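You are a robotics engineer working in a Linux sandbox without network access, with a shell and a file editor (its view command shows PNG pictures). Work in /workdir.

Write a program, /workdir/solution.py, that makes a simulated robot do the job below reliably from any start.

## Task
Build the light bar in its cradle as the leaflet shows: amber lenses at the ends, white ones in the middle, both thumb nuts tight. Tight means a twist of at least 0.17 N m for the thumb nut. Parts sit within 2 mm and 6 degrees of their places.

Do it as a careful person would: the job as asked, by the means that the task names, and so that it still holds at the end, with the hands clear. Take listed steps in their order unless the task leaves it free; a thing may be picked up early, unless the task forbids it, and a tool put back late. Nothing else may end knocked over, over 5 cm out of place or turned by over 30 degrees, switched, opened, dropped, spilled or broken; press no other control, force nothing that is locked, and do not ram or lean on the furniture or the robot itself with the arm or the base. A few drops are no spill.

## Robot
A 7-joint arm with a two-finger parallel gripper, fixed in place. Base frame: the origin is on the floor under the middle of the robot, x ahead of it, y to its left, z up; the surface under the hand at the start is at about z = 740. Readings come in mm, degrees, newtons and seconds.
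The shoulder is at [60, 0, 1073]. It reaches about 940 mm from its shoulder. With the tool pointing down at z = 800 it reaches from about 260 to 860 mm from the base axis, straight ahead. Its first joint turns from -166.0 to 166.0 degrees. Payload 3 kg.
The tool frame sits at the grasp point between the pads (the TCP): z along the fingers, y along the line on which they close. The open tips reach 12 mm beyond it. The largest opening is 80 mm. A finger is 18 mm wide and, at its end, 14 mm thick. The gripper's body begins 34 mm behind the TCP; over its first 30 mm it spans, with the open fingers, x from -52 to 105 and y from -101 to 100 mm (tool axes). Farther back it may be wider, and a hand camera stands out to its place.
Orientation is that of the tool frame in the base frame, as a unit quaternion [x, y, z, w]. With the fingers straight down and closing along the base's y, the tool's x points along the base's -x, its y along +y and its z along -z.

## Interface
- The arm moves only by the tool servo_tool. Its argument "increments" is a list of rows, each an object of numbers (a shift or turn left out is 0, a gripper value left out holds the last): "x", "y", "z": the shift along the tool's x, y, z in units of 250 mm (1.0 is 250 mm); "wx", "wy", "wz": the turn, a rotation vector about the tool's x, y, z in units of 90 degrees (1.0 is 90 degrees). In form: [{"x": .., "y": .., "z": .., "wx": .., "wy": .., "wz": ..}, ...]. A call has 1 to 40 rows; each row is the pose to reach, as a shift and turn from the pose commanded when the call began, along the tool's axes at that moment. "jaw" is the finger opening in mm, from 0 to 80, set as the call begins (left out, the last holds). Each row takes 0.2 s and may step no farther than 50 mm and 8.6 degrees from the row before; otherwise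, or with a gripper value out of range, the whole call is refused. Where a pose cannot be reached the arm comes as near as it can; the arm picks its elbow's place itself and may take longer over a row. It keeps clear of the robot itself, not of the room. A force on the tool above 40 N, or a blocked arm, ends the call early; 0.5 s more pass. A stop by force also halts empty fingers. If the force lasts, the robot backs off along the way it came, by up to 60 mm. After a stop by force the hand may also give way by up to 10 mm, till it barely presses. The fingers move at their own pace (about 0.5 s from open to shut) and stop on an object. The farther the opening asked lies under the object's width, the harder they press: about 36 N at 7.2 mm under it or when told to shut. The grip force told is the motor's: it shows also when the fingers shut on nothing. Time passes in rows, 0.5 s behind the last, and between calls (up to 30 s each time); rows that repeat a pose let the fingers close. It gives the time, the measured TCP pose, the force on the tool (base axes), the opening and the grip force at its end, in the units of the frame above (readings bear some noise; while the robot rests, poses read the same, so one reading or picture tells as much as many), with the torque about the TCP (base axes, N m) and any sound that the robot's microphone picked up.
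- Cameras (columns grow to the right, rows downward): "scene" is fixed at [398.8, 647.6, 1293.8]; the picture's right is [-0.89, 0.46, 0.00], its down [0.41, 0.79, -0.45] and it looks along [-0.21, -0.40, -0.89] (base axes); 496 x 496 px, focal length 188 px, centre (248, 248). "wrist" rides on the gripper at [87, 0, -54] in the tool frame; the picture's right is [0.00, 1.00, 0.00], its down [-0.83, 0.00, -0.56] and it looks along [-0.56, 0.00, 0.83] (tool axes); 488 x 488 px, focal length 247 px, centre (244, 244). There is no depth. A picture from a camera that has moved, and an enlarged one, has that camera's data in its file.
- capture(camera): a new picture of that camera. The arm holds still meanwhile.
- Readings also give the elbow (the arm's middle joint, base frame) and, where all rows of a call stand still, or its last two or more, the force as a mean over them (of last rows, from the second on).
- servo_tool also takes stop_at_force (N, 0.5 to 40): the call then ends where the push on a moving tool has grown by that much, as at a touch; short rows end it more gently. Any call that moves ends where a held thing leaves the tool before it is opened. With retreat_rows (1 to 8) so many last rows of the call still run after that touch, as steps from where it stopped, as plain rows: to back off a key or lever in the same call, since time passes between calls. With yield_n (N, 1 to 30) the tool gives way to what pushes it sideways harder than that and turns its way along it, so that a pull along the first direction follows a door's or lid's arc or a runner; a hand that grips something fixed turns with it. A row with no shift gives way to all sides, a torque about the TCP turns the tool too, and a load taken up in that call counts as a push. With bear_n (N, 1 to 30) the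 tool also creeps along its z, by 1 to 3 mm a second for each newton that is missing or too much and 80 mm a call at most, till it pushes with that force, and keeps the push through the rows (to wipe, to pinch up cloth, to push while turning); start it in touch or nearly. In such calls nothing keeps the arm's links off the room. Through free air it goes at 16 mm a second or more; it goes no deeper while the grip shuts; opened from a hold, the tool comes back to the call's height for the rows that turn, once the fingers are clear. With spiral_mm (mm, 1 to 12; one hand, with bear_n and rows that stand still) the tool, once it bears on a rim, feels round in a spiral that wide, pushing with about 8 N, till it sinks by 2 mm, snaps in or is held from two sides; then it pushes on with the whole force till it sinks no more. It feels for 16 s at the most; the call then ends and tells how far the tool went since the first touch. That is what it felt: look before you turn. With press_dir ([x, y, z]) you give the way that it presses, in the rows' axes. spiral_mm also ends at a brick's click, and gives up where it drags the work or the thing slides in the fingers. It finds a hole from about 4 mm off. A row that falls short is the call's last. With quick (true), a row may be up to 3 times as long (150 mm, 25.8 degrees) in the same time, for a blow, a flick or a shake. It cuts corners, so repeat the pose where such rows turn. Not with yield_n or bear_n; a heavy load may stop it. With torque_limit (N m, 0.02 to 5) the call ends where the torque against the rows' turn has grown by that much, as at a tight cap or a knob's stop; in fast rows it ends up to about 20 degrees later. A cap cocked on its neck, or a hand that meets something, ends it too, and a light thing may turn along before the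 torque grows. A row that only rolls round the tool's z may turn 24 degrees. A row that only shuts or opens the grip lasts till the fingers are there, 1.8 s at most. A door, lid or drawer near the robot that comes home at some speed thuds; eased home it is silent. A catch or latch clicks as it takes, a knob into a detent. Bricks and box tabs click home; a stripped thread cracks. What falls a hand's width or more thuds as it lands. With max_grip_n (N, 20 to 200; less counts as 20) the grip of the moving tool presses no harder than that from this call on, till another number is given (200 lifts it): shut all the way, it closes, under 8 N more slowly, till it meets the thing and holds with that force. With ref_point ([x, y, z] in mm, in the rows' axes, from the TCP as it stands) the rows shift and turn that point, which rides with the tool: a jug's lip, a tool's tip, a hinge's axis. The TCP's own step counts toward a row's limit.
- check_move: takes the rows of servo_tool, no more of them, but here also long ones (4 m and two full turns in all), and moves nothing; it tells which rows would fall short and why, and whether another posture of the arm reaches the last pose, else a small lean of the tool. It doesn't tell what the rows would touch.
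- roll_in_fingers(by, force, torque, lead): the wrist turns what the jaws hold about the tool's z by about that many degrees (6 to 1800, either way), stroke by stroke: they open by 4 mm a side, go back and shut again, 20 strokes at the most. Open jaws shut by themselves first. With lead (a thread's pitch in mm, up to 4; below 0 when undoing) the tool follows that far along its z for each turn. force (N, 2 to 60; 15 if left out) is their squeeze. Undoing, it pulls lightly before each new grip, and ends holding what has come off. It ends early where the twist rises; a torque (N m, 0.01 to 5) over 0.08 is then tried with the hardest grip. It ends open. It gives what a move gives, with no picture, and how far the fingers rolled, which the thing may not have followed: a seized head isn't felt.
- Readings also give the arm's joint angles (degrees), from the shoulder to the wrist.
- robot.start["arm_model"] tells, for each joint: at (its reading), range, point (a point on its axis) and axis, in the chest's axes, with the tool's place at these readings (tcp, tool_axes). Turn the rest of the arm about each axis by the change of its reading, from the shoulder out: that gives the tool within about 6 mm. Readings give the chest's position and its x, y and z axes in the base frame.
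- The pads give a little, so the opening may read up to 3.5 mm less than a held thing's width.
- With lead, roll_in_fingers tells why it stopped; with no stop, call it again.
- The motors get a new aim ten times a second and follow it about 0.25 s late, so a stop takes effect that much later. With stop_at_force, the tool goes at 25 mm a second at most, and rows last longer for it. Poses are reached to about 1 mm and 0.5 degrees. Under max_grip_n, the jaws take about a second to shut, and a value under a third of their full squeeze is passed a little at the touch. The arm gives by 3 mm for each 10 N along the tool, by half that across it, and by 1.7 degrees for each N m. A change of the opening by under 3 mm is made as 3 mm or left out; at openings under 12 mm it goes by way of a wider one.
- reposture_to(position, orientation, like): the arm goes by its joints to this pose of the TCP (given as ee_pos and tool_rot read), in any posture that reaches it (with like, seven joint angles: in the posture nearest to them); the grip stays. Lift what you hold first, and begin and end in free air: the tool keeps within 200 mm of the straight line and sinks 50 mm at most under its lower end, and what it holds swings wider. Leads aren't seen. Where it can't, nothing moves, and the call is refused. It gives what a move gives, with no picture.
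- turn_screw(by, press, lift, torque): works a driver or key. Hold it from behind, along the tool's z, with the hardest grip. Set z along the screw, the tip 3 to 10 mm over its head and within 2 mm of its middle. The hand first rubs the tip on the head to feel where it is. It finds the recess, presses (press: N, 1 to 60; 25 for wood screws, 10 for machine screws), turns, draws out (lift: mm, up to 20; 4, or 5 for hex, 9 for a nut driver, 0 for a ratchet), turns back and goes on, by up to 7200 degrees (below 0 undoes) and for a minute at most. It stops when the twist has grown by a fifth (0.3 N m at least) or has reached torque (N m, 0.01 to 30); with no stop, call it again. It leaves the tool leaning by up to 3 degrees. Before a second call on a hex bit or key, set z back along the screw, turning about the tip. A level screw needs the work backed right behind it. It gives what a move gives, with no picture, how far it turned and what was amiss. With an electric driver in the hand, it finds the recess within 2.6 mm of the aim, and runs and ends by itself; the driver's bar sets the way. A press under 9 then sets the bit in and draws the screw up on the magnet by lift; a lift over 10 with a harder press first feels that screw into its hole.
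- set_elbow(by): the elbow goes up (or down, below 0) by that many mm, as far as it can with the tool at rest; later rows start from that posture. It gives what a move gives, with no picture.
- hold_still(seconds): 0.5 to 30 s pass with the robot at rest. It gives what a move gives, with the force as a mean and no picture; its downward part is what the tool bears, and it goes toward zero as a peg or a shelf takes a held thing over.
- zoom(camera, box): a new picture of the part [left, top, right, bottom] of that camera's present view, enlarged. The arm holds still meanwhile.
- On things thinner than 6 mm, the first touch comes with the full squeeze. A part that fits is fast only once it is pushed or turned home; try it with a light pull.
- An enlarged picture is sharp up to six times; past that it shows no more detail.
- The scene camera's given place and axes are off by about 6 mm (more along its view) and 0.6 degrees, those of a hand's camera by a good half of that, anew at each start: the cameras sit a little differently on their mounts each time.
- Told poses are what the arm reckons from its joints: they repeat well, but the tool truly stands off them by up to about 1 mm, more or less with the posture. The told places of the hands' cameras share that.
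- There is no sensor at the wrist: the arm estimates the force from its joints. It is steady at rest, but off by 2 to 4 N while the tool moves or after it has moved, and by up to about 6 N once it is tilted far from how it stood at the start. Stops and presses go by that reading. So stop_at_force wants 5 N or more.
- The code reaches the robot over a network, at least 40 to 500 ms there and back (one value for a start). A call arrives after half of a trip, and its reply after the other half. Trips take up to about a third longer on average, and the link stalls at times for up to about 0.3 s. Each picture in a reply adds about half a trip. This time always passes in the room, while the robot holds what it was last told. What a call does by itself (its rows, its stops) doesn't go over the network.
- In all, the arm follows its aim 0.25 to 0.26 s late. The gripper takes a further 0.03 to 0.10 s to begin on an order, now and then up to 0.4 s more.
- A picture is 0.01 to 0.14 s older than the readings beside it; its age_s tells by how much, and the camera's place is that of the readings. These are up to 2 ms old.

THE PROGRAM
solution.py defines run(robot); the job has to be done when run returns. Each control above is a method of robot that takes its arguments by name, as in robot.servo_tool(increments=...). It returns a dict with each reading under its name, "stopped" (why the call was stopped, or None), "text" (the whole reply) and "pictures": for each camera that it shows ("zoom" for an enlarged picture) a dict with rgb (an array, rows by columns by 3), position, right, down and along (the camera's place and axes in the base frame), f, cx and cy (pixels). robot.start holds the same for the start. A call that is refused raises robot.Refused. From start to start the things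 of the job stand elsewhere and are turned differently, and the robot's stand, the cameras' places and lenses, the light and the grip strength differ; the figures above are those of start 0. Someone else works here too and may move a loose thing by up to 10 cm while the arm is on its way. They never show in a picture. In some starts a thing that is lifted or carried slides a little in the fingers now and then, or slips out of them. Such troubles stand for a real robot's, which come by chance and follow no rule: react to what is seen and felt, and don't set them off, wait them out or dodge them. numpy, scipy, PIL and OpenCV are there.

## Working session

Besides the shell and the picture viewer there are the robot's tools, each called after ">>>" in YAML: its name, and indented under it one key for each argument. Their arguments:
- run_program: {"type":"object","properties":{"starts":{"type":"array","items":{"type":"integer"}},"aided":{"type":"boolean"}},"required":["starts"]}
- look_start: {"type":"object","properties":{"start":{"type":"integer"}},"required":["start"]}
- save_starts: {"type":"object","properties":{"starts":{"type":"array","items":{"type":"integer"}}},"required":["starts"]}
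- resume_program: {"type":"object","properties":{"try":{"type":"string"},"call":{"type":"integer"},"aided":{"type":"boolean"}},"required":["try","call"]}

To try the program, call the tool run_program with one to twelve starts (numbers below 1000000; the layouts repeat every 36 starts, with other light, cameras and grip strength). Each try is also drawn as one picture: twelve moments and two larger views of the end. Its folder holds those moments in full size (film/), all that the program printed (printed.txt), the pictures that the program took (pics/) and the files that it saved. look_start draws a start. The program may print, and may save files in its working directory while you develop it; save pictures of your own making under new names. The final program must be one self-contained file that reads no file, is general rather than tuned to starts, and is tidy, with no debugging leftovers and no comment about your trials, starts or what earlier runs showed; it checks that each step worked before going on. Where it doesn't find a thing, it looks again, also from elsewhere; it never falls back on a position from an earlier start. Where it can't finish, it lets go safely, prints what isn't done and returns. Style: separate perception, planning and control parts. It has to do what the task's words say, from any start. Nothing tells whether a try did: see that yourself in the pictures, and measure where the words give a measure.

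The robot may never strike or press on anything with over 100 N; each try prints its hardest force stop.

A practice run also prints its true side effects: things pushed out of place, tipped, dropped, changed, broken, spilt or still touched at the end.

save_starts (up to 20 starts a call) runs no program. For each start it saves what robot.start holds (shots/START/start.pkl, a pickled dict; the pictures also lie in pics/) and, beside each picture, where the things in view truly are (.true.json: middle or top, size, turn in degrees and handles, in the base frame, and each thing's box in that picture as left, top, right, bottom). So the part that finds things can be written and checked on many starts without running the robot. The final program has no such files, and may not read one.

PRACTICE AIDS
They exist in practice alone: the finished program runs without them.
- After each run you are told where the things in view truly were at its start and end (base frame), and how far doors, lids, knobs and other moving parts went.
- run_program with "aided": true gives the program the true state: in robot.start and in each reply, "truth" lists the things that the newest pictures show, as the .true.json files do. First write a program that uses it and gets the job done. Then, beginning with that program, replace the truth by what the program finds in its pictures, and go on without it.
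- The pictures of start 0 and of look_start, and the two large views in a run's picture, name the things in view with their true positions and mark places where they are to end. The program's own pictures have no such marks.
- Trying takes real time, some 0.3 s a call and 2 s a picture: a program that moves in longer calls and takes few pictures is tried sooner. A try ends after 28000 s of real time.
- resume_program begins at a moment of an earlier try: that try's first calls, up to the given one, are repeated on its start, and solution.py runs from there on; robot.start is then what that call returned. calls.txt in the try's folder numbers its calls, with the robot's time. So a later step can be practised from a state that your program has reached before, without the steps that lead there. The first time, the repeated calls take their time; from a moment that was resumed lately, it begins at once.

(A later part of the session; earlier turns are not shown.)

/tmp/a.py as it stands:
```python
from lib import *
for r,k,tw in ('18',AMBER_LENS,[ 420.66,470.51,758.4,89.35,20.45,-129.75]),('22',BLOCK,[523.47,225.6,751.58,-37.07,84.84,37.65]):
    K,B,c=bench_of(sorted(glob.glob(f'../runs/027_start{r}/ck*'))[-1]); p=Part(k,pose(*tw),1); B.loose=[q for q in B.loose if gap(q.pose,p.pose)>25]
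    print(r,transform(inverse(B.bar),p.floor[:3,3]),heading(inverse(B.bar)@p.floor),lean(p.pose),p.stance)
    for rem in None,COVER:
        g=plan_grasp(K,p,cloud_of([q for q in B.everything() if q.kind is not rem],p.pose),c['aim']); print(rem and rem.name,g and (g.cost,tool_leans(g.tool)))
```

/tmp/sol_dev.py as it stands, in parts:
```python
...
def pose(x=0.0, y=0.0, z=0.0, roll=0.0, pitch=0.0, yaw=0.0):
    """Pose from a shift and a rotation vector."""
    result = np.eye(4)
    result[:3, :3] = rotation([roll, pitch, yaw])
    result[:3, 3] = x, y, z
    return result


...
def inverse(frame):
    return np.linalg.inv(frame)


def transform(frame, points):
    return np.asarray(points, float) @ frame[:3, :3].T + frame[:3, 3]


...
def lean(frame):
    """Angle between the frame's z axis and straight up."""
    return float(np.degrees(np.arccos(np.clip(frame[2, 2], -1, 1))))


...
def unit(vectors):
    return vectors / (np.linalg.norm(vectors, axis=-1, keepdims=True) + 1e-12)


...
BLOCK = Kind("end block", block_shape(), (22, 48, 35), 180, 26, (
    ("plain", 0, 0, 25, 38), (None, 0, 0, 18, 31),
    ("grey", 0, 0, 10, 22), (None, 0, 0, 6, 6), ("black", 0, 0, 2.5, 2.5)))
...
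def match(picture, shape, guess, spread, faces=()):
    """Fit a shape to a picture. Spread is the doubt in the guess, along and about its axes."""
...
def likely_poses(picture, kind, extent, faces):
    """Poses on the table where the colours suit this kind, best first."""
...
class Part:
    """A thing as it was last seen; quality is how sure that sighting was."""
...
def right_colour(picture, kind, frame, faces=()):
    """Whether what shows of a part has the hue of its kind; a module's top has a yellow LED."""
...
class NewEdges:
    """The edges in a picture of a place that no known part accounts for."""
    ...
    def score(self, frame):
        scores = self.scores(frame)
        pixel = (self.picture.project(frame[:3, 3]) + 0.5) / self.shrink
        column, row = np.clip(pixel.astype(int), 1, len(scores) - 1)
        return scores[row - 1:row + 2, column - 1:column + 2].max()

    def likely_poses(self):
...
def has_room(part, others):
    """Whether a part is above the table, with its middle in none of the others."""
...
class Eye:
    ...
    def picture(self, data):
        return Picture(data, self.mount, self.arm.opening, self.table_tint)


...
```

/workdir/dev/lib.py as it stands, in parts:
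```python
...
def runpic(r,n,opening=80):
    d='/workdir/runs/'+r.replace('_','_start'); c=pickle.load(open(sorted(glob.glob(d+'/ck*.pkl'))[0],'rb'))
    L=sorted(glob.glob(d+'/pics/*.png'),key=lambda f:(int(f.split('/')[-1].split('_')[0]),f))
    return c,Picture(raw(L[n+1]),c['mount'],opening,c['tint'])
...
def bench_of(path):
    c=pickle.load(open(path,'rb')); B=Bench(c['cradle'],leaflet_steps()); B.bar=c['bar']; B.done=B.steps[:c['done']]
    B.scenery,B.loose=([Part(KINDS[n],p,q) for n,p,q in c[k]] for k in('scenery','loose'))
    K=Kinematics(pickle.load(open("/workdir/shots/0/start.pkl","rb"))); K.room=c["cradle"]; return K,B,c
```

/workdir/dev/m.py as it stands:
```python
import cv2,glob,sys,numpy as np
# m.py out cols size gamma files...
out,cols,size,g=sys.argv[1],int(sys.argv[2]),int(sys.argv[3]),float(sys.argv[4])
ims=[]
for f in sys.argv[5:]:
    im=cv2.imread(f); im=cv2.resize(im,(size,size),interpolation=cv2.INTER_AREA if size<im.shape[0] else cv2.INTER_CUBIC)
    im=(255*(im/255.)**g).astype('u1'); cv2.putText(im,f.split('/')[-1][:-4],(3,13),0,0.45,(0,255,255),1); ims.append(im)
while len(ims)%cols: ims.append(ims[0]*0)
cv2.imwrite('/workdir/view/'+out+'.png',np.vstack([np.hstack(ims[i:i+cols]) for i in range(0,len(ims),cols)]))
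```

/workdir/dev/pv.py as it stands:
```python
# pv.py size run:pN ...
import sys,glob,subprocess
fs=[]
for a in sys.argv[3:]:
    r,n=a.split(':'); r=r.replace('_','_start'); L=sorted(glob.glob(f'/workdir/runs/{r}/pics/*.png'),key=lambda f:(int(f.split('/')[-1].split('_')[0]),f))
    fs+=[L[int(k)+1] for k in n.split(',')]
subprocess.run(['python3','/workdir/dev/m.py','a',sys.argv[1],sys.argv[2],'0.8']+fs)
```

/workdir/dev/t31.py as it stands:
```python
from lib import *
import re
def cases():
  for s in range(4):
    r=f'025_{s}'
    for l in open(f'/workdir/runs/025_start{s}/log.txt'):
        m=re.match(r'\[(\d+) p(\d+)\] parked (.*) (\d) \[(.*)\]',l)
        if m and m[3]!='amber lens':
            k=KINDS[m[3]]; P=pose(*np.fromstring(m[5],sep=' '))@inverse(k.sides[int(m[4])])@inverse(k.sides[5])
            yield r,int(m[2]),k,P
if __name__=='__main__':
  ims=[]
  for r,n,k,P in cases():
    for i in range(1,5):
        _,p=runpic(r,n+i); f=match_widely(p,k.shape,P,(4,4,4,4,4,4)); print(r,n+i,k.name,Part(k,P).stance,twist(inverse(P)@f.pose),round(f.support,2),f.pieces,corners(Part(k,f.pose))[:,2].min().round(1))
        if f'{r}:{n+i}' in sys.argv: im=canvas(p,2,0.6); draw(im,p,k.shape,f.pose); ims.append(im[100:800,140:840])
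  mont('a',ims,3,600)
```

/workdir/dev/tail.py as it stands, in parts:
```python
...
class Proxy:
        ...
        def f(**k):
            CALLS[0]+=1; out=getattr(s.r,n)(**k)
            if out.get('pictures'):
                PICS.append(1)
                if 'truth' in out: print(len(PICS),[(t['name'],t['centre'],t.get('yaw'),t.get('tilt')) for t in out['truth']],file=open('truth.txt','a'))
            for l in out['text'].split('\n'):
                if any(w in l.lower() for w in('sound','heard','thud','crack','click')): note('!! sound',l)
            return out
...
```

```bash
cd /workdir/dev && PYTHONPATH=.:$PYTHONPATH python3 /tmp/a.py; cat ../src/10_shape.py ../src/20_parts.py
```

```text
18 [ 61.56 105.31  -5.91] -109.29577035689987 69.10988216722433 2
None None
window cover (np.float64(112.01480900695238), array([-4.11,  0.02]))
22 [-87.77  73.25  -6.3 ] 137.62916740095687 90.36293846985046 2
None None
window cover (np.float64(95.45523278944783), array([50.36,  0.55]))

class Shape:
    """What a camera can see of a body: short edge pieces, round sides, and opaque faces.

    Least is the share of its edges that a picture must show for the body to count as seen.
    """

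    def __init__(self, piece=9.0, least=0.45):
        self.piece, self.least = piece, least
        self.edges = np.zeros((0, 2, 3))
        self.faces = np.zeros((0, 4, 3))
        self.rods = []

    def line(self, start, end, margin=1.0):
        start, end = np.array(start, float), np.array(end, float)
        length = np.linalg.norm(end - start)
        if length >= 2 * margin + 2:
            count = max(1, round((length - 2 * margin) / self.piece))
            stops = np.linspace(margin, length - margin, count + 1)
            points = start + np.outer(stops / length, end - start)
            self.edges = np.r_[self.edges, np.stack([points[:-1], points[1:]], 1)]
        return self

    def loft(self, *rings, rounded=0.0):
        """Join level rectangles; rounded corners show no edge."""
        loops = ring_corners(rings)
        for loop, side in itertools.product(loops, range(4)):
            self.line(loop[side - 1], loop[side], 1.0 + rounded)
        if not rounded:
            for start, end in zip(loops[:-1].reshape(-1, 3), loops[1:].reshape(-1, 3)):
                if start[2] != end[2]:
                    self.line(start, end)
        return self._skin(loops)

    def round_corners(self, radius, half_x, half_y, bottom, top):
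        """The upright edges of a box, which show only in its outline."""
        self.rods += [(radius, bottom, top, x * (half_x - radius), y * (half_y - radius), True)
                      for x, y in itertools.product((-1, 1), repeat=2)]
        return self

    def hide(self, *rings):
        """Like loft, but with no edges to look for."""
        return self._skin(ring_corners(rings))

    def solid(self, *rings, rounded=0.0):
        """A loft that is closed at both ends."""
        return self.loft(*rings, rounded=rounded).panel(rings[0]).panel(rings[-1])

    def panel(self, outline):
        self.faces = np.r_[self.faces, ring_corners([outline])]
        return self

    def circle(self, radius, z, x=0.0, y=0.0, count=8):
        angles = np.arange(count) * 2 * np.pi / count
        outward = np.c_[np.cos(angles), np.sin(angles), 0 * angles]
        along = np.cross([0, 0, 1], outward) * np.sqrt(0.14 * radius)
        middles = outward * (radius - 0.02) + [x, y, z]
        self.edges = np.r_[self.edges, np.stack([middles - along, middles + along], 1)]
        return self

    def rod(self, radius, bottom, top, x=0.0, y=0.0):
        self.rods.append((radius, bottom, top, x, y, False))
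        angles = np.arange(12) * np.pi / 6
        loop = 0.97 * radius * np.c_[np.cos(angles), np.sin(angles), 0 * angles]
        return self._skin(np.array([loop + [x, y, bottom], loop + [x, y, top]]))

    def _skin(self, loops):
        turned = np.roll(loops, 1, axis=1)
        quads = np.stack([loops[:-1], turned[:-1], turned[1:], loops[1:]], 2)
        self.faces = np.r_[self.faces, quads.reshape(-1, 4, 3)]
        return self

    def edges_from(self, eye):
        """All edge pieces, with the outlines of the round sides as seen from this point."""
        outlines = Shape(self.piece)
        for radius, bottom, top, x, y, corner in self.rods:
            towards = np.arctan2(eye[1] - y, eye[0] - x)
            distance = np.hypot(eye[0] - x, eye[1] - y)
            for side in (-1, 1) if distance > 2 * radius else ():
                angle = towards + side * np.arccos(radius / distance)
                out_x, out_y = radius * np.cos(angle), radius * np.sin(angle)
                if not corner or min(out_x * x, out_y * y) >= 0:
                    ends = np.array([(x + out_x, y + out_y, z) for z in (bottom, top)])
                    # A corner's outline is drawn towards the eye, out of its sharp-edged box.
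                    outlines.line(*ends + corner * (eye - ends) * radius / distance)
        return np.r_[self.edges, outlines.edges]


def ring(half_x, half_y, z, x=0.0):
    """A level rectangle as (x0, x1, y0, y1, z)."""
    return x - half_x, x + half_x, -half_y, half_y, z


def ring_corners(rings):
    return np.array([[(x0, y0, z), (x1, y0, z), (x1, y1, z), (x0, y1, z)]
                     for x0, x1, y0, y1, z in rings], float)


def hidden(points, eye, faces):
    """Which of the points have one of the (flat, convex) faces between them and the eye."""
    if not len(faces):
        return np.zeros(len(points), bool)
    rays, corners = points - eye, faces - eye
    normals = unit(np.cross(corners[:, 2] - corners[:, 0], corners[:, 3] - corners[:, 1]))
    depths = np.einsum("fk,fk->f", normals, corners[:, 0])
    behind = (rays @ normals.T - depths) * np.sign(depths) > 0.05
    walls = np.cross(corners, np.roll(corners, -1, axis=1)) * np.sign(depths)[:, None, None]
    inside = (rays @ walls.reshape(-1, 3).T).reshape(len(points), len(faces), 4).min(2) > 0
    return (behind & inside).any(1)


# ======================================================================================
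# The kit
# ======================================================================================

STUD_X = 137.0
SPOTS_X = (-97.0, -45.0, 45.0, 97.0)
BRIDGE = 54.0  # width of the cover between its middle windows
CRADLE_FLOOR = 6.3
STUD_TOP = 73.0
THREAD = 6.5  # how far a thumb nut runs down from where it first rests on its stud
PITCH = 1.0
NUT_TORQUE = 0.21
ENDS = (-1, 1)


def cradle_shape():
    shape = Shape(17).solid(ring(174.6, 41.6, 0), ring(174.6, 41.6, 6))
    for end in ENDS:
        wall, lip, back, nose = end * 150.4, end * 153.9, end * 160.4, end * 120.4
        shape.solid((wall, back, -38.4, 38.4, 6), (wall, back, -38.4, 38.4, 13),
                    (lip, back, -38.4, 38.4, 18))
        for side in ENDS:
            shape.solid((nose, wall, side * 28.4, side * 38.4, 6),
                        (nose, wall, side * 28.4, side * 38.4, 13),
                        (nose, wall, side * 31.9, side * 38.4, 18))
    return shape


def sink_shape():
    shape = Shape(14).solid(ring(150, 28, 0), ring(150, 28, 23.5), rounded=1)
    shape.loft(ring(119, 22, 24), rounded=1)
    for end in ENDS:
        shape.rod(2.95, 27, 61, end * STUD_X).rod(2.95, 62, 72, end * STUD_X)
        shape.circle(2.0, STUD_TOP, end * STUD_X)
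        for x, y in (0, end * 17), *((spot + end * 16, 0) for spot in SPOTS_X):
            shape.circle(1.5, 24, x, y, count=12).hide(*((x - 1.4, x + 1.4, y - 1.4, y + 1.4, z)
                                                         for z in (24.8, 30)))
    return shape


def driver_shape():
    shape = Shape().solid(ring(18, 22, 0), ring(18, 22, 26)).loft(ring(15, 11, 26.1))
    for end, z in itertools.product(ENDS, (-0.1, 26.1)):
        shape.circle(1.8, z, y=end * 17)
    return shape


def module_shape():
    shape = Shape().solid(ring(20, 20, 0), ring(20, 20, 10)).loft(ring(8, 8, 14.1))
    for end, z in itertools.product(ENDS, (-0.1, 10.1)):
        shape.circle(1.8, z, x=end * 16)
    return shape.panel(ring(12, 12, 12.5))


def reflector_shape():
    profile = (21, 0), (21, 17), (18.5, 17), (17.5, 16), (17.5, 11.5), (12.3, 3), (12.3, 1.5), (13.8, 0)
    shape = Shape().loft(*(ring(half, half, z) for half, z in profile), rounded=2)
    return shape.round_corners(3, 21, 21, 0, 17).hide(ring(13.8, 13.8, 0), ring(21, 21, 0))


def lens_shape():
    shape = Shape().solid(ring(21, 21, 4.9), ring(21, 21, 12.2), ring(20.2, 20.2, 13), rounded=2)
    shape.solid(ring(15.35, 15.35, 0), ring(17, 17, 2), rounded=2)
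    shape.round_corners(3, 21, 21, 4.9, 12.2).hide(ring(17, 17, 2), ring(17, 17, 4.9))
    return shape.circle(16.4, 13, count=16).circle(14.9, 13, count=12)


def block_shape():
    shape = Shape(7, least=0.37)
    for shoulder, face in (2, 0), (33, 35):
        shape.solid(ring(11, 24, shoulder), ring(10, 22, face), rounded=3.5)
        shape.loft(ring(5, 5, face), rounded=1)
    return shape.round_corners(4, 11, 24, 2, 33).hide(ring(11, 24, 2), ring(11, 24, 33))


def cover_shape():
    shape = Shape(14).loft(ring(150, 28, 37)).panel(ring(150, 28, 37))
    for x in SPOTS_X:
        shape.loft(ring(18, 18, 37, x))
    for end in ENDS:
        shape.circle(3.7, 37, end * STUD_X).line((-150, end * 28, 0), (150, end * 28, 0))
    return shape.hide(ring(150, 28, 0), ring(150, 28, 37))


def nut_shape():
    shape = Shape(5).rod(11.95, 0, 11.5).circle(11.95, 0.5, count=24).circle(11.45, 12, count=24)
    for z in 0, 12:
        shape.circle(4.4, z, count=12).panel(ring(8, 8, z))
    return shape


def leaflet_shape():
    """A board that leans back by 30 degrees; the space under it counts as solid."""
    board = (-210, 0, 3), (210, 0, 3), (210, 148.5, 260), (-210, 148.5, 260)
    shape = Shape(25).hide((-210, 210, 0, 190, 3), (-210, 210, 148.5, 155, 260))
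    for side in range(4):
        shape.line(board[side - 1], board[side])
    return shape


def rig_shape():
    """The test rig that stands on the bench next to the work place, seen from the cradle."""
    return Shape().hide((-640, -532, 118, 245, 0), (-640, -532, 118, 245, 75),
                        (-640, -545, 145, 245, 140), (-640, -545, 244, 245, 141))


@dataclass(frozen=True, eq=False)
class Kind:
    """A sort of part. Patches are (colour, x, y, half x, half y) on its top, later ones on top.

    Hue is the vivid colour of most of its surface, if it has one.
    """
    name: str
    shape: Shape
    size: tuple
    symmetry: float
    grip_z: float
    patches: tuple
    hue: str = ""

    @property
    def radius(self):
        return np.hypot(*self.size[:2]) / 2

    @property
    def long(self):
        return self.size[0] > 100

    @cached_property
    def sides(self):
        """A frame in the middle of each side that it can lie on, z inward; the underside first."""
        turns = (0, 0), (0, 90), (0, -90), (90, 0), (-90, 0), (180, 0)
        frames = [pose(0, 0, self.size[2] / 2, *turn) for turn in turns[:1 if self.long else 6]]
        return [frame @ pose(z=-abs(frame[:3, 2]) @ self.size / 2) for frame in frames]


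CRADLE = Kind("cradle", cradle_shape(), (350, 84, 18), 180, 0, (
    ("dull", 0, 0, 110, 34), *(("blue", end * 155, 0, 4, 36) for end in ENDS),
    *(("blue", end * 136, side * 33.5, 14, 4) for end in ENDS for side in ENDS)))
LEAFLET = Kind("leaflet", leaflet_shape(), (420, 10, 260), 360, 0, ())
RIG = Kind("test rig", rig_shape(), (1280, 0, 0), 360, 0, ())
SINK = Kind("heat sink", sink_shape(), (300, 56, 24), 180, 16, (
    ("white", 0, 0, 117, 20), *(("black", end * 136, 0, 13, 27) for end in ENDS)))
DRIVER = Kind("driver block", driver_shape(), (36, 44, 26), 180, 18, (
    ("blue", 0, 0, 17, 21), (None, 0, 0, 18, 13), ("neutral", 0, 0, 13, 9)), "blue")
MODULE = Kind("LED module", module_shape(), (40, 40, 14), 180, 14, (
    ("dim", 0, 0, 28, 28), (None, 0, 0, 23, 23), ("white", 0, 0, 18, 18), (None, 0, 0, 10, 10),
    ("yellow", 0, 0, 6, 6)))
REFLECTOR = Kind("reflector", reflector_shape(), (42, 42, 17), 90, 14, (
    ("plain", 0, 0, 30, 30), (None, 0, 0, 24, 24), ("ridge", 0, 0, 21, 21),
    (None, 0, 0, 18, 18), ("dim", 0, 0, 6, 6)))
AMBER_LENS = Kind("amber lens", lens_shape(), (42, 42, 13), 90, 16.5, (
    ("dull", 0, 0, 29, 29), (None, 0, 0, 24, 24), ("amber", 0, 0, 20, 20)), "amber")
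WHITE_LENS = Kind("white lens", lens_shape(), (42, 42, 13), 90, 16.5, (
    ("dim", 0, 0, 29, 29), (None, 0, 0, 24, 24), ("white", 0, 0, 20, 20),
    ("neutral", 0, 0, 7, 7)))
BLOCK = Kind("end block", block_shape(), (22, 48, 35), 180, 26, (
    ("plain", 0, 0, 25, 38), (None, 0, 0, 18, 31),
    ("grey", 0, 0, 10, 22), (None, 0, 0, 6, 6), ("black", 0, 0, 2.5, 2.5)))
COVER = Kind("window cover", cover_shape(), (300, 56, 37), 180, 31, (
    ("plain", 0, 0, 168, 46), (None, 0, 0, 158, 36),
    ("black", 0, 0, 149, 27), *((None, x, 0, 19, 19) for x in SPOTS_X)))
NUT = Kind("thumb nut", nut_shape(), (24, 24, 12), 15, 14, (
    ("dull", 0, 0, 20, 20), (None, 0, 0, 15, 15), ("yellow", 0, 0, 8, 8),
    (None, 0, 0, 4, 4)), "yellow")
ODDMENT = Kind("unknown thing", Shape(), (30, 30, 8), 15, 0, (
    ("plain", 0, 0, 46, 46), (None, 0, 0, 36, 36), ("odd", 0, 0, 7, 7)))
REVERSIBLE = BLOCK, NUT  # alike at both ends
LOOSE_KINDS = SINK, DRIVER, MODULE, REFLECTOR, AMBER_LENS, WHITE_LENS, BLOCK, COVER, NUT

TIP_REACH = 12.3


def hand_shape(opening):
    """The fingers and the palm in the tool frame; only the pads' edges are looked for."""
    shape = Shape(5).hide(ring(20, 100, -35), ring(32, 100, -100))
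    for side in ENDS:
        inner, seam, outer = (side * (opening / 2 + depth) for depth in (0, 9.4, 14.35))
        near, far = side * (opening / 2 + 1), side * (opening / 2 + 8)
        for x, z in (8.8, 9.4), (8.8, -5.6), (-8.8, -5.6):
            shape.line((x, near, z), (x, far, z))
        for y in seam, outer:
            shape.line((8.8, y, 9.4), (8.8, y, -5.6))
        shape.hide((-9.5, 9.5, inner, outer + side, 10.2), (-9.5, 9.5, inner, outer + side, -6.3))
        knuckle = side * (opening / 2 + 28)
        shape.hide((-10, 10, near, outer + 3 * side, -5), (-11, 11, far, knuckle, -22),
                   (-11, 11, far, knuckle, -45))
    return shape
```

```bash
cd /workdir && cat dev/t33.py; cat dev/ed.py; grep -n '!!' runs/027_start12/log.txt | cut -c1-200 | tail -32; ls runs/027_start12/ck*; cat src/30_match.py
```

```text
from lib import *
from t31 import cases
cv2.setNumThreads(1)
C=pickle.load(open('stray.pkl','rb'))
for r,n,k,P in cases():
    if lean(P)>5: c=transform(P,(0,0,k.size[2]/2)); C.append((r,n+1,glob.glob('/workdir/runs/'+r.replace('_','_start')+'/ck*')[0],k.name,np.r_[c[:2],770],(0,c,0,round(lean(P))),0))
def f(i):
    r,n,ck,name,mid,t,_=C[i]; K,B,c=bench_of(ck); k=KINDS[name]; P=[runpic(r,m)[1] for m in (n,n+1)]; N=[]; sol_dev.note=lambda *a:N.append(a); t0=time.time()
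    p=find_stray(P,k,mid,B.built+[q for q in B.loose if q.quality>FAIR and not(t and gap(q.pose,pose(*t[1]))<40)])
    s=f'{i} {r} {n} {name[:9]:9} true '+(f'z{t[1][2]-740:.0f} t{t[3]}' if t else '-')+f' {time.time()-t0:.0f}s '
    if p is None: return s+('MISS' if t else 'ok none')
    c=transform(p.pose,(0,0,k.size[2]/2)); sup=[np.array(a[2]) for a in N if a[0]=='stray' and np.allclose(a[1],twist(p.pose))][:1]
    good=t and np.linalg.norm(c-t[1])<4 and (abs(lean(p.pose)-t[3])<8 or k in(BLOCK,NUT) and abs(180-lean(p.pose)-t[3])<8)
    return s+('ok ' if good else 'BAD ')+f'{c-(t[1] if t else 0)} lean {lean(p.pose):.0f} {sup}'
if __name__=='__main__':
  with multiprocessing.Pool(2) as pool:
    for s in pool.imap(f,[int(a) for a in sys.argv[1:]] or range(len(C))): print(s,flush=True)
def sub(p,old,new):
    p='/workdir/src/'+p; s=open(p).read(); assert s.count(old)==1,(p,s.count(old),old[:60]); open(p,'w').write(s.replace(old,new))
def span(p,a,b,new):
    p='/workdir/src/'+p; s=open(p).read(); i=s.index(a); j=s.index(b,i) if b else len(s); open(p,'w').write(s[:i]+new+s[j:])
442:[595 p208] !! look again
444:[598 p209] !! look again
461:[630 p221] !! DROP end block 6 {'([231.0, 20.0, 12.0], -112.0, 0)', '([-100.0, 3.0, 70.0], -139.0, 90)'}
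462:[630 p221] !! trouble the part slipped out of the fingers
464:[632 p222] !! look again
466:[635 p223] !! look again
469:[656 p231] !! seek [562.6 234.1] None
479:[666 p234] !! not in
480:[666 p234] !! park [481.09 324.74 739.87]
492:[683 p239] !! not in
493:[683 p239] !! park [561.01 350.01 739.85]
499:[702 p244] !! DROP end block 0 {'([-100.0, 3.0, 70.0], 136.0, 90)', '([-137.0, -1.0, 42.0], -90.0, 0)'}
500:[702 p244] !! trouble the part slipped out of the fingers
514:[791 p306] !! seek [ 653.93 -117.05] None
516:[803 p309] !! seek [ 781.93 -101.05] None
517:[815 p312] !! seek [ 342.13 -327.45] None
518:[821 p313] !! stop [ 0.6   0.86 -2.1   0.88 -0.26 11.16] ['ee_pos: [342.1, -380.4, 947.1]', 'force: [-1.3, -0.6, 1.1]', 'torque: [0.32, 0.0, -0.2]', 'gripper_width: 79.5', 'finger_force: 0.1', 'st
519:[822 p313] !! stop [-0.06  0.22 -0.7   0.69 -0.09 11.16] ['ee_pos: [342.3, -381.3, 945.7]', 'force: [-0.9, -2.2, 0.3]', 'torque: [0.41, 0.12, -0.12]', 'gripper_width: 79.5', 'finger_force: 0.0', '
520:[824 p314] !! stop [ -2.52   2.29  -0.3    0.5    0.66 115.45] ['ee_pos: [340.0, -378.8, 945.3]', 'force: [-0.7, 2.9, 3.0]', 'torque: [0.17, 0.14, -0.27]', 'gripper_width: 78.8', 'finger_force: 0.
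521:[826 p315] !! seek [ 342.13 -381.45] None
522:[837 p318] !! seek [ 339.11 -149.39] None
523:[849 p321] !! seek [339.11 -13.39] None
524:[861 p324] !! seek [340.24  88.34] None
525:[873 p327] !! seek [338.24 184.34] None
526:[885 p330] !! seek [343.29 240.43] None
527:[897 p333] !! seek [341.29 422.43] None
528:[909 p336] !! seek [344.04 334.53] None
529:[921 p339] !! seek [496.19 158.04] None
530:[933 p342] !! seek [500.19 140.04] None
531:[945 p345] !! seek [562.23 100.09] None
532:[957 p348] !! seek [561.72 240.09] None
533:[969 p351] !! seek [562.74 -39.91] None
runs/027_start12/ck031.pkl
runs/027_start12/ck043.pkl
runs/027_start12/ck067.pkl
runs/027_start12/ck078.pkl
runs/027_start12/ck089.pkl
runs/027_start12/ck101.pkl
runs/027_start12/ck151.pkl
runs/027_start12/ck162.pkl
runs/027_start12/ck211.pkl
runs/027_start12/ck292.pkl
runs/027_start12/ck415.pkl
runs/027_start12/ck477.pkl
runs/027_start12/ck490.pkl
runs/027_start12/ck502.pkl
runs/027_start12/ck619.pkl
runs/027_start12/ck704.pkl

# ======================================================================================
# Perception
# ======================================================================================

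TOLD_MOUNT = pose(86.65, 0, -52.75, pitch=-34.23) @ pose(yaw=90)
SURE = 0.75  # quality of a sighting, by edges and colours together, that leaves no doubt
FAIR = 0.38  # least quality of a sighting
FAINT = 0.26  # least quality of a sighting that is kept for want of a better one
PLAINLY = 0.56  # share of its edges that a part must show to count as seen in its place
STANDING = (2, 2, 1, 0.3, 0.3, 2)  # doubt in the pose of a part that was seen on the table


class Picture:
    """A picture with its camera. For the wrist camera, mount is its true pose on the tool."""

    def __init__(self, data, mount=None, opening=None, table_tint=None):
        self.rgb = np.asarray(data["rgb"], np.float32)
        self.focal = data["f"]
        self.centre = np.array([data["cx"], data["cy"]]) - 0.5
        self.camera = pose(*data["position"])
        axes = np.c_[data["right"], data["down"], data["along"]]
        self.camera[:3, :3] = Rotation.from_matrix(axes).as_matrix()
        self.screen = np.zeros((0, 4, 3))
        self.data, self.opening, self.table_tint = dict(data, rgb=self.rgb), opening, table_tint
        if mount is not None:
            self.tool = self.camera @ inverse(TOLD_MOUNT)
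            self.screen = transform(self.tool, hand_shape(opening).faces)
            self.camera = self.tool @ mount

    @property
    def eye(self):
        return self.camera[:3, 3]

    def project(self, points):
        local = (points - self.eye) @ self.camera[:3, :3]
        return self.centre + self.focal * local[..., :2] / np.maximum(local[..., 2:], 1e-3)

    def ray(self, pixel):
        return unit(self.camera[:3, :3] @ np.r_[pixel - self.centre, self.focal])

    def shows(self, points, faces=()):
        """Which points are inside the picture and hidden by neither the hand nor the faces."""
        pixels = self.project(points)
        inside = ((pixels > 2) & (pixels < np.array(self.rgb.shape[1::-1]) - 3)).all(1)
        return inside & ~hidden(points, self.eye, np.concatenate([self.screen, *faces]))

    def sample(self, pixels, image=None):
        image = self.rgb if image is None else image
        flat = pixels.reshape(-1, pixels.shape[-2], 2).astype(np.float32)
        values = cv2.remap(image, flat, None, cv2.INTER_LINEAR, borderMode=cv2.BORDER_REPLICATE)
        return values.reshape(pixels.shape[:-1] + image.shape[2:])

    @property
    def colours(self):
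        return colour_maps(self)


@dataclass
class Match:
    """A fitted pose, the share of the visible edge pieces that were found, and its certainty."""
    pose: np.ndarray
    support: float = 0.0
    pieces: int = 0
    information: np.ndarray = field(default_factory=lambda: np.zeros((6, 6)))
    seen: bool = False

    @property
    def evidence(self):
        return max(self.support - 0.25, 0) * self.pieces


def scan_edges(picture, ends, normals, reach):
    """For each piece and each offset across it: the nearest edge's offset and its clearness."""
    offsets = np.arange(-reach, reach + 1.0)
    along = ends[:, :1] + np.linspace(0, 1, 16)[:, None] * (ends[:, 1:] - ends[:, :1])
    profiles = picture.sample(along[:, :, None] + offsets[:, None] * normals[:, None, None]).mean(1)
    slope = np.linalg.norm(ndimage.gaussian_filter1d(profiles, 0.9, axis=1, order=1), axis=2)
    before, after = np.roll(slope, 1, axis=1), np.roll(slope, -1, axis=1)
    noise = np.clip(3.5 * np.percentile(slope, 25), 0.8, 2.5)
    peaks = (slope > before) & (slope >= after) & (slope > noise)
    peaks &= slope > 0.3 * ndimage.maximum_filter1d(slope, 7, axis=1)
    peaks[:, [0, -1]] = False
    places = offsets + 0.5 * (before - after) / np.minimum(before - 2 * slope + after, -1e-6)
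    nearest = ndimage.distance_transform_edt(~peaks, (1e4, 1), False, True)[1]
    clearness = peaks * slope ** 2 / (slope ** 2 + 2 * noise ** 2)
    return np.take_along_axis(places, nearest, 1), np.take_along_axis(clearness, nearest, 1)


def match_once(picture, shape, start, prior, spread, scatter, faces):
    """Slide the projected edges onto those of the picture, from many starts near this pose."""
    edges = shape.edges_from(transform(inverse(start), picture.eye))
    placed = transform(start, edges)
    seen = picture.shows(placed.reshape(-1, 3), [transform(start, shape.faces), *faces])
    ends = picture.project(placed)
    keep = seen.reshape(-1, 2).all(1) & (np.linalg.norm(ends[:, 1] - ends[:, 0], axis=1) > 0.7)
    if keep.sum() < 6:
        return Match(start)
    edges, ends = edges[keep], ends[keep]
    normals = unit(ends[:, 1] - ends[:, 0]) @ np.array([[0, 1], [-1, 0]])
    nudged = [picture.project(transform(start @ pose(*step), edges)) for step in 0.01 * np.eye(6)]
    jacobian = 100 * np.einsum("pnk,nk->np", (np.array(nudged) - ends).mean(2), normals)
    reach = int(np.clip(2.5 * scatter * np.linalg.norm(jacobian * spread, axis=1).max(), 3, 70)) + 5
    places, clearness = scan_edges(picture, ends, normals, reach)

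    rows, pull, stiffness = np.arange(len(edges)), twist(inverse(start) @ prior), 1 / spread ** 2
    steps = np.random.default_rng(0).normal(size=(250 if scatter else 1, 6)) * spread * scatter
    steps[0] = 0
    for width in 4, 3, 2, 1.5, 1, 1, 0.8, 0.8:
        shifts = steps @ jacobian.T
        columns = np.clip(np.rint(shifts).astype(int) + reach, 0, 2 * reach)
        found = places[rows, columns]
        weights = clearness[rows, columns] * np.exp(-0.5 * ((found - shifts) / width) ** 2)
        information = (weights[:, None] * jacobian.T) @ jacobian
        wanted = (weights * found) @ jacobian + stiffness * pull
        steps = np.linalg.solve(information + np.diag(stiffness), wanted[..., None])[..., 0]
    best = np.argmax(weights.sum(1) - 0.3 * ((steps - pull) ** 2) @ stiffness)
    support = weights[best].mean()
    return Match(start @ pose(*steps[best]), support, len(edges), information[best],
                 support > shape.least and len(edges) >= 10)


def match(picture, shape, guess, spread, faces=()):
    """Fit a shape to a picture. Spread is the doubt in the guess, along and about its axes."""
    result = Match(guess)
    for scatter in 1.0, 0.4, 0.0:
        result = match_once(picture, shape, result.pose, guess, np.array(spread, float),
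                            scatter, faces)
    return result


def match_widely(picture, shape, guess, spread, faces=()):
    """Like match, for a guess that may be far off. It takes clearly more evidence to leave it."""
    spread = np.array(spread, float)
    offsets = np.random.default_rng(0).normal(size=(12, 6)) * spread
    offsets[0] = 0
    far = max((match(picture, shape, guess @ pose(*offset), spread / 2, faces)
               for offset in offsets), key=lambda fit: fit.evidence)
    far, near = (match(picture, shape, start, spread / 4, faces) for start in (far.pose, guess))
    alike = (abs(twist(inverse(near.pose) @ far.pose)) < spread / 3).all()
    return far if far.evidence > (1.0 if alike else 1.25) * near.evidence else near
```

```bash
cd /workdir && cat src/35_find.py src/38_calib.py
```

```text
def tints(rgb):
    """Brightness, blueness and redness on a log scale, where light and cast are mere offsets."""
    return np.log(rgb + 4) @ np.float32([[1 / 3, -0.5, 1], [1 / 3, -0.5, -1], [1 / 3, 1, 0]])


def ramp(values, none, full):
    return np.clip((values - none) / (full - none), 0, 1)


def blur(image, sigma):
    return cv2.GaussianBlur(image, (0, 0), sigma)


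@lru_cache(maxsize=2)
def colour_maps(picture):
    """How well each pixel suits each colour name, judged against the table around it."""
    values = tints(blur(picture.rgb, 0.8))
    reference = np.median(values, (0, 1)) if picture.table_tint is None else picture.table_tint
    light, blue, red = np.moveaxis(values - np.float32(reference), 2, 0)
    scale = picture.focal / (picture.eye[2] - TABLE_Z)
    table = ramp(np.hypot(blue, red), 0.06, 0.03) + 1e-4
    light = light - blur(table * light, 30 * scale) / blur(table, 30 * scale)
    neutral = ramp(blue, 0.04, 0.09) * ramp(blue, 0.45, 0.3) * ramp(red, 0.04, 0.01)
    amber = ramp(red + 0.29 * blue, -0.02, 0.03)
    plain = ramp(np.hypot(blue, red), 0.12, 0.06)
    return {"plain": plain, "odd": 1 - plain * ramp(abs(light), 0.35, 0.2),
            "dull": ramp(abs(blue), 0.4, 0.25), "dim": ramp(light, 0.28, 0.12),
            "neutral": neutral, "white": neutral * ramp(light, 0.05, 0.2),
            "grey": neutral * ramp(light, 0.3, 0.15) * ramp(light, -0.6, -0.45),
            "black": ramp(light, -0.2, -0.45), "blue": ramp(blue, 0.3, 0.5),
            "yellow": ramp(blue, -0.12, -0.3) * (1 - amber), "amber": ramp(red, 0.05, 0.12) * amber,
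            "ridge": ramp(light - blur(light, 4 * scale), 0.0, 0.08)}


def patch_masks(kind, points):
    """Which of the points (in the part's frame) belong to each of its colours."""
    masks = {}
    for colour, x, y, half_x, half_y in kind.patches:
        inside = (abs(points[..., 0] - x) <= half_x) & (abs(points[..., 1] - y) <= half_y)
        masks = {name: mask & ~inside for name, mask in masks.items()}
        if colour:
            masks[colour] = masks.get(colour, False) | inside
    return masks


def level_grid(low, high, cell, z):
    xs, ys = (np.arange(start, end + cell / 2, cell) for start, end in zip(low, high))
    return np.stack(np.broadcast_arrays(xs, ys[:, None], z), -1)


def colour_score(picture, kind, frame, faces=()):
    """How well the colours on a part's top suit it, from 0 to 1."""
    half = np.array(kind.size[:2]) / 2 + 20
    points = level_grid(-half, half, 3.0 if kind.long else 1.5, kind.size[2]).reshape(-1, 3)
    shares = []
    for colour, mask in patch_masks(kind, points).items():
        placed = transform(frame, points[mask])
        placed = placed[picture.shows(placed, faces)]
        if len(placed):
            shares.append(picture.sample(picture.project(placed), picture.colours[colour]).mean())
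    return float(np.prod(shares) ** (1 / len(shares))) if shares else 0.0


def likely_poses(picture, kind, extent, faces):
    """Poses on the table where the colours suit this kind, best first."""
    middle = picture.eye[:2]
    coarse = level_grid(middle - extent, middle + extent, 10.0, TABLE_Z + kind.size[2])
    seen = picture.shows(coarse.reshape(-1, 3), faces).reshape(coarse.shape[:2])
    if not seen.any():
        return []
    cell = 4.0 if kind.long else 2.0
    grid = level_grid(coarse[seen].min(0)[:2], coarse[seen].max(0)[:2], cell, coarse[0, 0, 2])
    columns, rows = np.moveaxis(np.rint((grid - coarse[0, 0])[..., :2] / 10).astype(int), 2, 0)
    pixels = picture.project(grid)
    layers = {patch[0]: picture.sample(pixels, picture.colours[patch[0]]) * seen[rows, columns]
              for patch in kind.patches if patch[0]}
    half = np.ceil((kind.radius + 20) / cell) * cell * np.ones(2)
    window = level_grid(-half, half, cell, 0.0)
    yaws = np.arange(0, kind.symmetry, np.degrees(3 * cell / kind.radius) * 0.7)
    scores = np.ones((len(yaws), *grid.shape[:2]), np.float32)
    for score, yaw in zip(scores, yaws):
        for colour, mask in patch_masks(kind, window @ rotation([0, 0, yaw])).items():
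            score *= cv2.filter2D(layers[colour], -1, np.float32(mask / mask.sum()),
                                  borderType=cv2.BORDER_CONSTANT)
    best = blur(scores.max(0), 1.0) + 0.01 * blur(scores.max(0), 6.0)
    peaks = np.argwhere((best == ndimage.maximum_filter(best, 13)) & (best > 0.5 ** len(layers)))
    peaks = sorted(map(tuple, peaks), key=lambda peak: -best[peak])[:10]
    return [pose(*grid[peak][:2], TABLE_Z, yaw=yaws[scores[(..., *peak)].argmax()]) for peak in peaks]


@dataclass(eq=False)
class Part:
    """A thing as it was last seen; quality is how sure that sighting was."""
    kind: Kind
    pose: np.ndarray
    quality: float = 0.0

    @property
    def astray(self):
        """Whether it does anything else than stand on the table."""
        return lean(self.pose) > 4 or self.pose[2, 3] > TABLE_Z + 4.5

    @property
    def stance(self):
        """The number of the side that is down."""
        return int(np.argmax([self.pose[2] @ side[:, 2] for side in self.kind.sides]))

    @property
    def floor(self):
        """The level frame on the table under it."""
        lowest = self.pose @ self.kind.sides[self.stance]
        return pose(*lowest[:2, 3], TABLE_Z, yaw=heading(lowest))

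    def levelled(self):
        return Part(self.kind, self.floor @ inverse(self.kind.sides[self.stance]), self.quality)


def corners(part, margin=0.0):
    """The corners of the box around a part."""
    half_x, half_y, _ = np.array(part.kind.size) / 2 + margin
    rings = ring(half_x, half_y, 0), ring(half_x, half_y, part.kind.size[2])
    return transform(part.pose, ring_corners(rings).reshape(-1, 3))


def faces_of(parts):
    return [transform(part.pose, part.kind.shape.faces) for part in parts]


def overlap(first, second):
    """Whether either part's middle lies on the other's footprint."""
    return any((abs((inverse(one.floor) @ other.floor)[:2, 3])
                < np.array(one.kind.size[:2]) / 2 + 8).all()
               for one, other in ((first, second), (second, first)))


def fit_standing(picture, kind, guess, spread, faces=()):
    """Fit a part near a guess, also trying the poses in which it would look much the same."""
    fit = match(picture, kind.shape, guess, spread, faces)
    if fit.support < 0.3:
        return fit
    others = [guess @ pose(yaw=90)] if kind is MODULE else []
    others += [fit.pose @ pose(x) for x in range(-60, 61, 12) if kind.long and x]
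    return max([fit, *(match(picture, kind.shape, other, spread, faces) for other in others)],
               key=lambda found: found.support * found.pieces / (found.pieces + 10))


@cache
def surface_points(kind):
    """Points all over a kind's faces."""
    spacing = 12.0 if kind.size[0] > 400 else 5.0
    clouds = []
    for a, b, c, d in kind.shape.faces:
        u, v = (np.linspace(0, 1, int(np.linalg.norm(side) / spacing) + 2)[:, None]
                for side in (b - a, d - a))
        near, far = a + u * (b - a), d + u * (c - d)
        clouds.append((near + v[:, None] * (far - near)).reshape(-1, 3))
    points = np.concatenate(clouds)
    return points[np.unique(np.rint(points / 2.5), axis=0, return_index=True)[1]]


def right_colour(picture, kind, frame, faces=()):
    """Whether what shows of a part has the hue of its kind; a module's top has a yellow LED."""
    points = transform(frame, surface_points(kind))
    points = points[picture.shows(points, [transform(frame, kind.shape.faces), *faces])]
    if len(points) < 10:
        return False
    shares = {hue: picture.sample(picture.project(points), picture.colours[hue]).mean()
              for hue in ("amber", "yellow", "blue")} | {"": 0.3}
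    if kind is MODULE and unit(picture.eye - frame[:3, 3]) @ frame[:3, 2] > 0.6:
        return 0.03 < shares["yellow"] < shares[""]
    return max(shares, key=shares.get) == kind.hue


def sighting(picture, kind, fit, faces=()):
    """A fitted part with its quality. Flawless colours make up for faint edges."""
    colours = colour_score(picture, kind, fit.pose, faces)
    return Part(kind, fit.pose, colours * (fit.support + 0.2 * ramp(colours, 0.92, 0.97)))


def find(picture, kind, faces=(), extent=400.0):
    """All things in a picture that may be of this kind and stand on the table."""
    spread = (8, 6, 1.5, 0.3, 0.3, 2) if kind.long else (3, 3, 1, 0.3, 0.3, 6)
    fits = [fit_standing(picture, kind, guess, spread, faces)
            for guess in likely_poses(picture, kind, extent, faces)]
    return [sighting(picture, kind, fit, faces)
            for fit in fits if fit.pieces >= (50 if kind.long else 15)]


def find_leaflet(pictures, cradle):
    """The pose behind the cradle at which the leaflet's outline is brighter inside than outside."""
    edges = LEAFLET.shape.edges
    rim, facing = edges.mean(1), rotation([60, 0, 0])[:, 2]
    inward = np.cross(facing, unit(edges[:, 1] - edges[:, 0]))
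    best = cradle @ pose(y=230)
    for cell, count in (7.0, 21), (2.0, 6), (0.7, 4):
        shifts = level_grid(np.full(2, -cell * count), np.full(2, cell * count), cell, 0.0)
        shifts, options = shifts.reshape(-1, 1, 3), []
        for yaw in np.arange(-count, count + 1) * cell / 7:
            frame, scores = best @ pose(yaw=yaw), 0.0
            for picture in pictures:
                inner, outer = (picture.project(transform(frame, rim + depth * inward + shifts))
                                for depth in (2 + cell / 2, -2 - cell / 2))
                contrast = np.log((picture.sample(inner) + 4) / (picture.sample(outer) + 4))
                in_view = (abs(inner - picture.centre) < picture.centre).all(2)
                scores += (in_view * (ramp(contrast.min(2), 0.05, 0.25) - 0.35)).sum(1)
            options.append((scores.max(), frame @ pose(*shifts[scores.argmax(), 0])))
        score, best = max(options, key=lambda option: option[0])
    note('leaflet', twist(inverse(cradle) @ best), score)  #DEV
    return Part(LEAFLET, best, score)


def match_fingers(picture):
    """Where the pads seem to be; any offset from the tool is the camera's own."""
    pads = Shape()
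    pads.edges = hand_shape(picture.opening).edges
    picture.screen = pads.faces
    return match(picture, pads, picture.tool, (3.5, 3.5, 4, 0.3, 0.3, 0.3))


def whitener(fit, slack):
    """The matrix that turns an error in a fitted pose into standard deviations."""
    covariance = np.linalg.inv(fit.information + 1e-6 * np.eye(6)) + np.diag(np.square(slack))
    return np.linalg.inv(np.linalg.cholesky(covariance))


def calibrate(finger_views, cradle_views):
    """The wrist camera's true mount and the cradle's pose, from (picture, match) pairs."""
    first = cradle_views[0][1].pose
    level = pose(*first[:2, 3], TABLE_Z, yaw=heading(first))
    slacks = [np.repeat([0.08, 0.1], 3)] * len(finger_views)
    slacks += [np.repeat([0.3, 0.05], 3)] * len(cradle_views)
    views = [(picture.tool, inverse(picture.camera) @ fit.pose, whitener(fit, slack))
             for (picture, fit), slack in zip(finger_views + cradle_views, slacks)]

    def errors(values):
        mount, cradle = TOLD_MOUNT @ pose(*values[:6]), level @ pose(*values[6:])
        rows = [values / (4, 4, 4, 0.4, 0.4, 0.4, 50, 50, 1.0, 0.1, 0.1, 10)]
        for index, (tool, seen, weight) in enumerate(views):
            body = tool if index < len(finger_views) else cradle
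            rows.append(weight @ twist(inverse(tool @ mount @ seen) @ body))
        return np.concatenate(rows)

    best = least_squares(errors, least_squares(errors, np.zeros(12)).x, loss="soft_l1", f_scale=2).x
    calibrate.errors = errors(best)  #DEV
    return TOLD_MOUNT @ pose(*best[:6]), level @ pose(*best[6:])


def table_tint(pictures, cradle):
    """The table's colour, from a band around the cradle."""
    points = level_grid((-205, -65), (205, 65), 5.0, 0.0).reshape(-1, 3)
    band = transform(cradle, points[(abs(points[:, :2]) > (183, 48)).any(1)])
    samples = [view.sample(view.project(band))[view.shows(band)] for view in pictures]
    return np.median(tints(np.concatenate(samples)), 0)
```

```bash
cd /workdir/dev && cat > /tmp/b.py <<'E'
from lib import *
K,B,c=bench_of('../runs/027_start12/ck619.pkl')
for n,mid in (229,[562.6,234.1,770]),(346,[561.72,240.09,770]):
    pictures=[runpic('027_12',m)[1] for m in (n,n+1,n+2)]; kind=BLOCK; known=B.known; middle=np.array(mid)
    views=[NewEdges(p,kind,middle,known) for p in pictures]
    for view,second in zip(views,pictures[1:]+pictures[:1]):
        fits=[match(view.picture,kind.shape,g,(5,5,5,7,7,7)) for g in view.likely_poses()]
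        print('view')
        for fit in sorted(fits,key=lambda fit:-fit.evidence*view.score(fit.pose))[:8]:
            ray=unit(fit.pose[:3,3]-view.picture.eye)
            frame=max((match(second,kind.shape,pose(*ray*d)@fit.pose,(2,2,2,4,4,3)) for d in range(-18,19,6)),key=lambda f:f.evidence).pose
            checks=[match(p,kind.shape,frame,(1,1,1,2,2,1.5)) for p in pictures]
            cc=transform(inverse(B.bar)@frame,(0,0,17.5))
            print(cc.round(),round(lean(frame)),np.array([k.support for k in checks]),np.array([o.score(k.pose) for o,k in zip(views,checks)]),has_room(Part(kind,frame),known),[right_colour(p,kind,frame) for p in pictures])
E
PYTHONPATH=.:$PYTHONPATH python3 /tmp/b.py; python3 pv.py 3 480 027_12:229,230,231
```

```text
view
[-130.   10.    9.] 41 [0.32 0.24 0.24] [0.15 0.11 0.1 ] False [True, True, True]
[-135.   10.   26.] 138 [0.59 0.18 0.22] [0.28 0.06 0.14] True [True, True, True]
[-157.    4.   50.] 42 [0.5  0.19 0.21] [0.22 0.06 0.05] True [True, True, True]
[-128.  -10.   55.] 103 [0.44 0.22 0.18] [0.34 0.04 0.05] True [True, True, True]
[-102.   -7.   20.] 93 [0.37 0.39 0.33] [0.23 0.07 0.05] False [True, True, True]
[-142.   13.   20.] 138 [0.29 0.27 0.16] [0.25 0.16 0.11] False [True, True, True]
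[-130.  -14.   16.] 33 [0.27 0.32 0.21] [0.31 0.12 0.12] False [True, True, True]
[-91.  -0.  20.] 86 [0.46 0.37 0.17] [0.19 0.12 0.02] False [True, True, True]
view
[-98.   3.  55.] 111 [0.28 0.29 0.24] [0.04 0.12 0.06] False [True, True, True]
[-103.    6.   52.] 105 [0.2  0.17 0.35] [-0.03  0.19  0.15] False [True, True, True]
[-99.  -2.  75.] 97 [0.18 0.52 0.25] [0.03 0.33 0.05] True [True, True, True]
[-72.  13.  -1.] 72 [0.18 0.68 0.25] [0.06 0.22 0.08] False [True, True, True]
[-109.    7.   52.] 72 [0.19 0.42 0.23] [-0.08  0.2  -0.01] False [True, True, True]
[-99.   5.  49.] 107 [0.17 0.42 0.45] [-0.02  0.17  0.19] False [True, True, True]
[-117.  -34.   73.] 119 [0.21 0.5  0.11] [ 0.04  0.09 -0.01] True [True, True, True]
[-114.    5.   44.] 113 [0.21 0.17 0.36] [ 0.08 -0.01  0.15] False [True, True, True]
view
[-91. -41.  35.] 45 [0.34 0.29 0.38] [0.01 0.02 0.33] True [True, True, True]
[-93.  -9.  28.] 2 [0.46 0.32 0.33] [0.11 0.04 0.07] False [True, True, True]
[-96. -41.  40.] 134 [0.34 0.26 0.39] [0.01 0.02 0.38] True [True, True, True]
[-105.   15.   36.] 94 [0.27 0.32 0.38] [0.06 0.21 0.22] False [True, True, True]
[-97.  -7.  31.] 175 [0.42 0.38 0.45] [0.16 0.03 0.34] False [True, True, True]
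[-97.  -7.  31.] 5 [0.42 0.38 0.48] [0.16 0.04 0.36] False [True, True, True]
[-151.   23.   36.] 118 [0.31 0.2  0.27] [0.04 0.04 0.16] True [True, True, True]
[-100.  -13.   71.] 76 [0.29 0.2  0.19] [0.11 0.08 0.22] True [True, True, True]
view
[-137.   -1.   42.] 0 [0.73 0.59 0.72] [0.31 0.36 0.44] True [True, True, True]
[-137.   -0.   42.] 180 [0.72 0.59 0.72] [0.31 0.38 0.44] True [True, True, True]
[-130.  -10.   30.] 118 [0.44 0.33 0.23] [0.25 0.1  0.01] True [True, True, True]
[-139.  -10.   33.] 90 [0.31 0.32 0.4 ] [0.12 0.05 0.24] True [True, True, True]
[-130.  -13.   30.] 62 [0.63 0.33 0.18] [0.34 0.17 0.05] True [True, True, True]
[-111.    3.   11.] 65 [0.38 0.34 0.2 ] [0.25 0.04 0.04] False [True, True, True]
[-118.  -12.   37.] 90 [0.38 0.37 0.26] [ 0.26 -0.02  0.07] True [True, True, True]
[-127.  -16.   43.] 101 [0.33 0.44 0.24] [ 0.31 -0.    0.07] True [True, True, True]
view
[-137.    0.   42.] 180 [0.73 0.59 0.73] [0.31 0.38 0.44] True [True, True, True]
[-137.    0.   42.] 0 [0.72 0.59 0.73] [0.31 0.37 0.44] True [True, True, True]
[-158.   21.   15.] 23 [0.2  0.47 0.46] [0.07 0.41 0.01] True [False, True, True]
[-143.   11.   39.] 147 [0.16 0.33 0.52] [0.11 0.36 0.1 ] True [True, True, False]
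[-142.   11.   41.] 25 [0.19 0.35 0.55] [0.1  0.34 0.16] True [True, True, False]
[-142.   -0.   41.] 14 [0.46 0.43 0.56] [0.04 0.39 0.33] True [True, True, True]
[-143.   11.   39.] 32 [0.15 0.3  0.5 ] [0.1  0.34 0.11] True [True, True, False]
[-142.    8.   40.] 138 [0.23 0.43 0.47] [0.12 0.37 0.05] True [True, True, True]
view
[-138.   -0.   42.] 0 [0.73 0.6  0.73] [0.31 0.37 0.44] True [True, True, True]
[-138.   -0.   42.] 180 [0.73 0.59 0.73] [0.31 0.38 0.44] True [True, True, True]
[-140.   -0.   48.] 163 [0.4  0.22 0.29] [0.27 0.14 0.21] True [True, True, True]
[-135.    1.   37.] 6 [0.57 0.57 0.53] [0.26 0.33 0.44] True [True, True, True]
[-136.  -10.   41.] 121 [0.25 0.24 0.62] [0.1  0.12 0.29] True [True, True, True]
[-139.   -0.   42.] 8 [0.6  0.5  0.48] [0.22 0.36 0.43] True [True, True, True]
[-143.  -22.   11.] 90 [0.33 0.2  0.24] [0.09 0.09 0.26] False [False, True, True]
[-133.    5.   58.] 109 [0.22 0.16 0.43] [-0.02 -0.    0.23] True [True, True, True]
```

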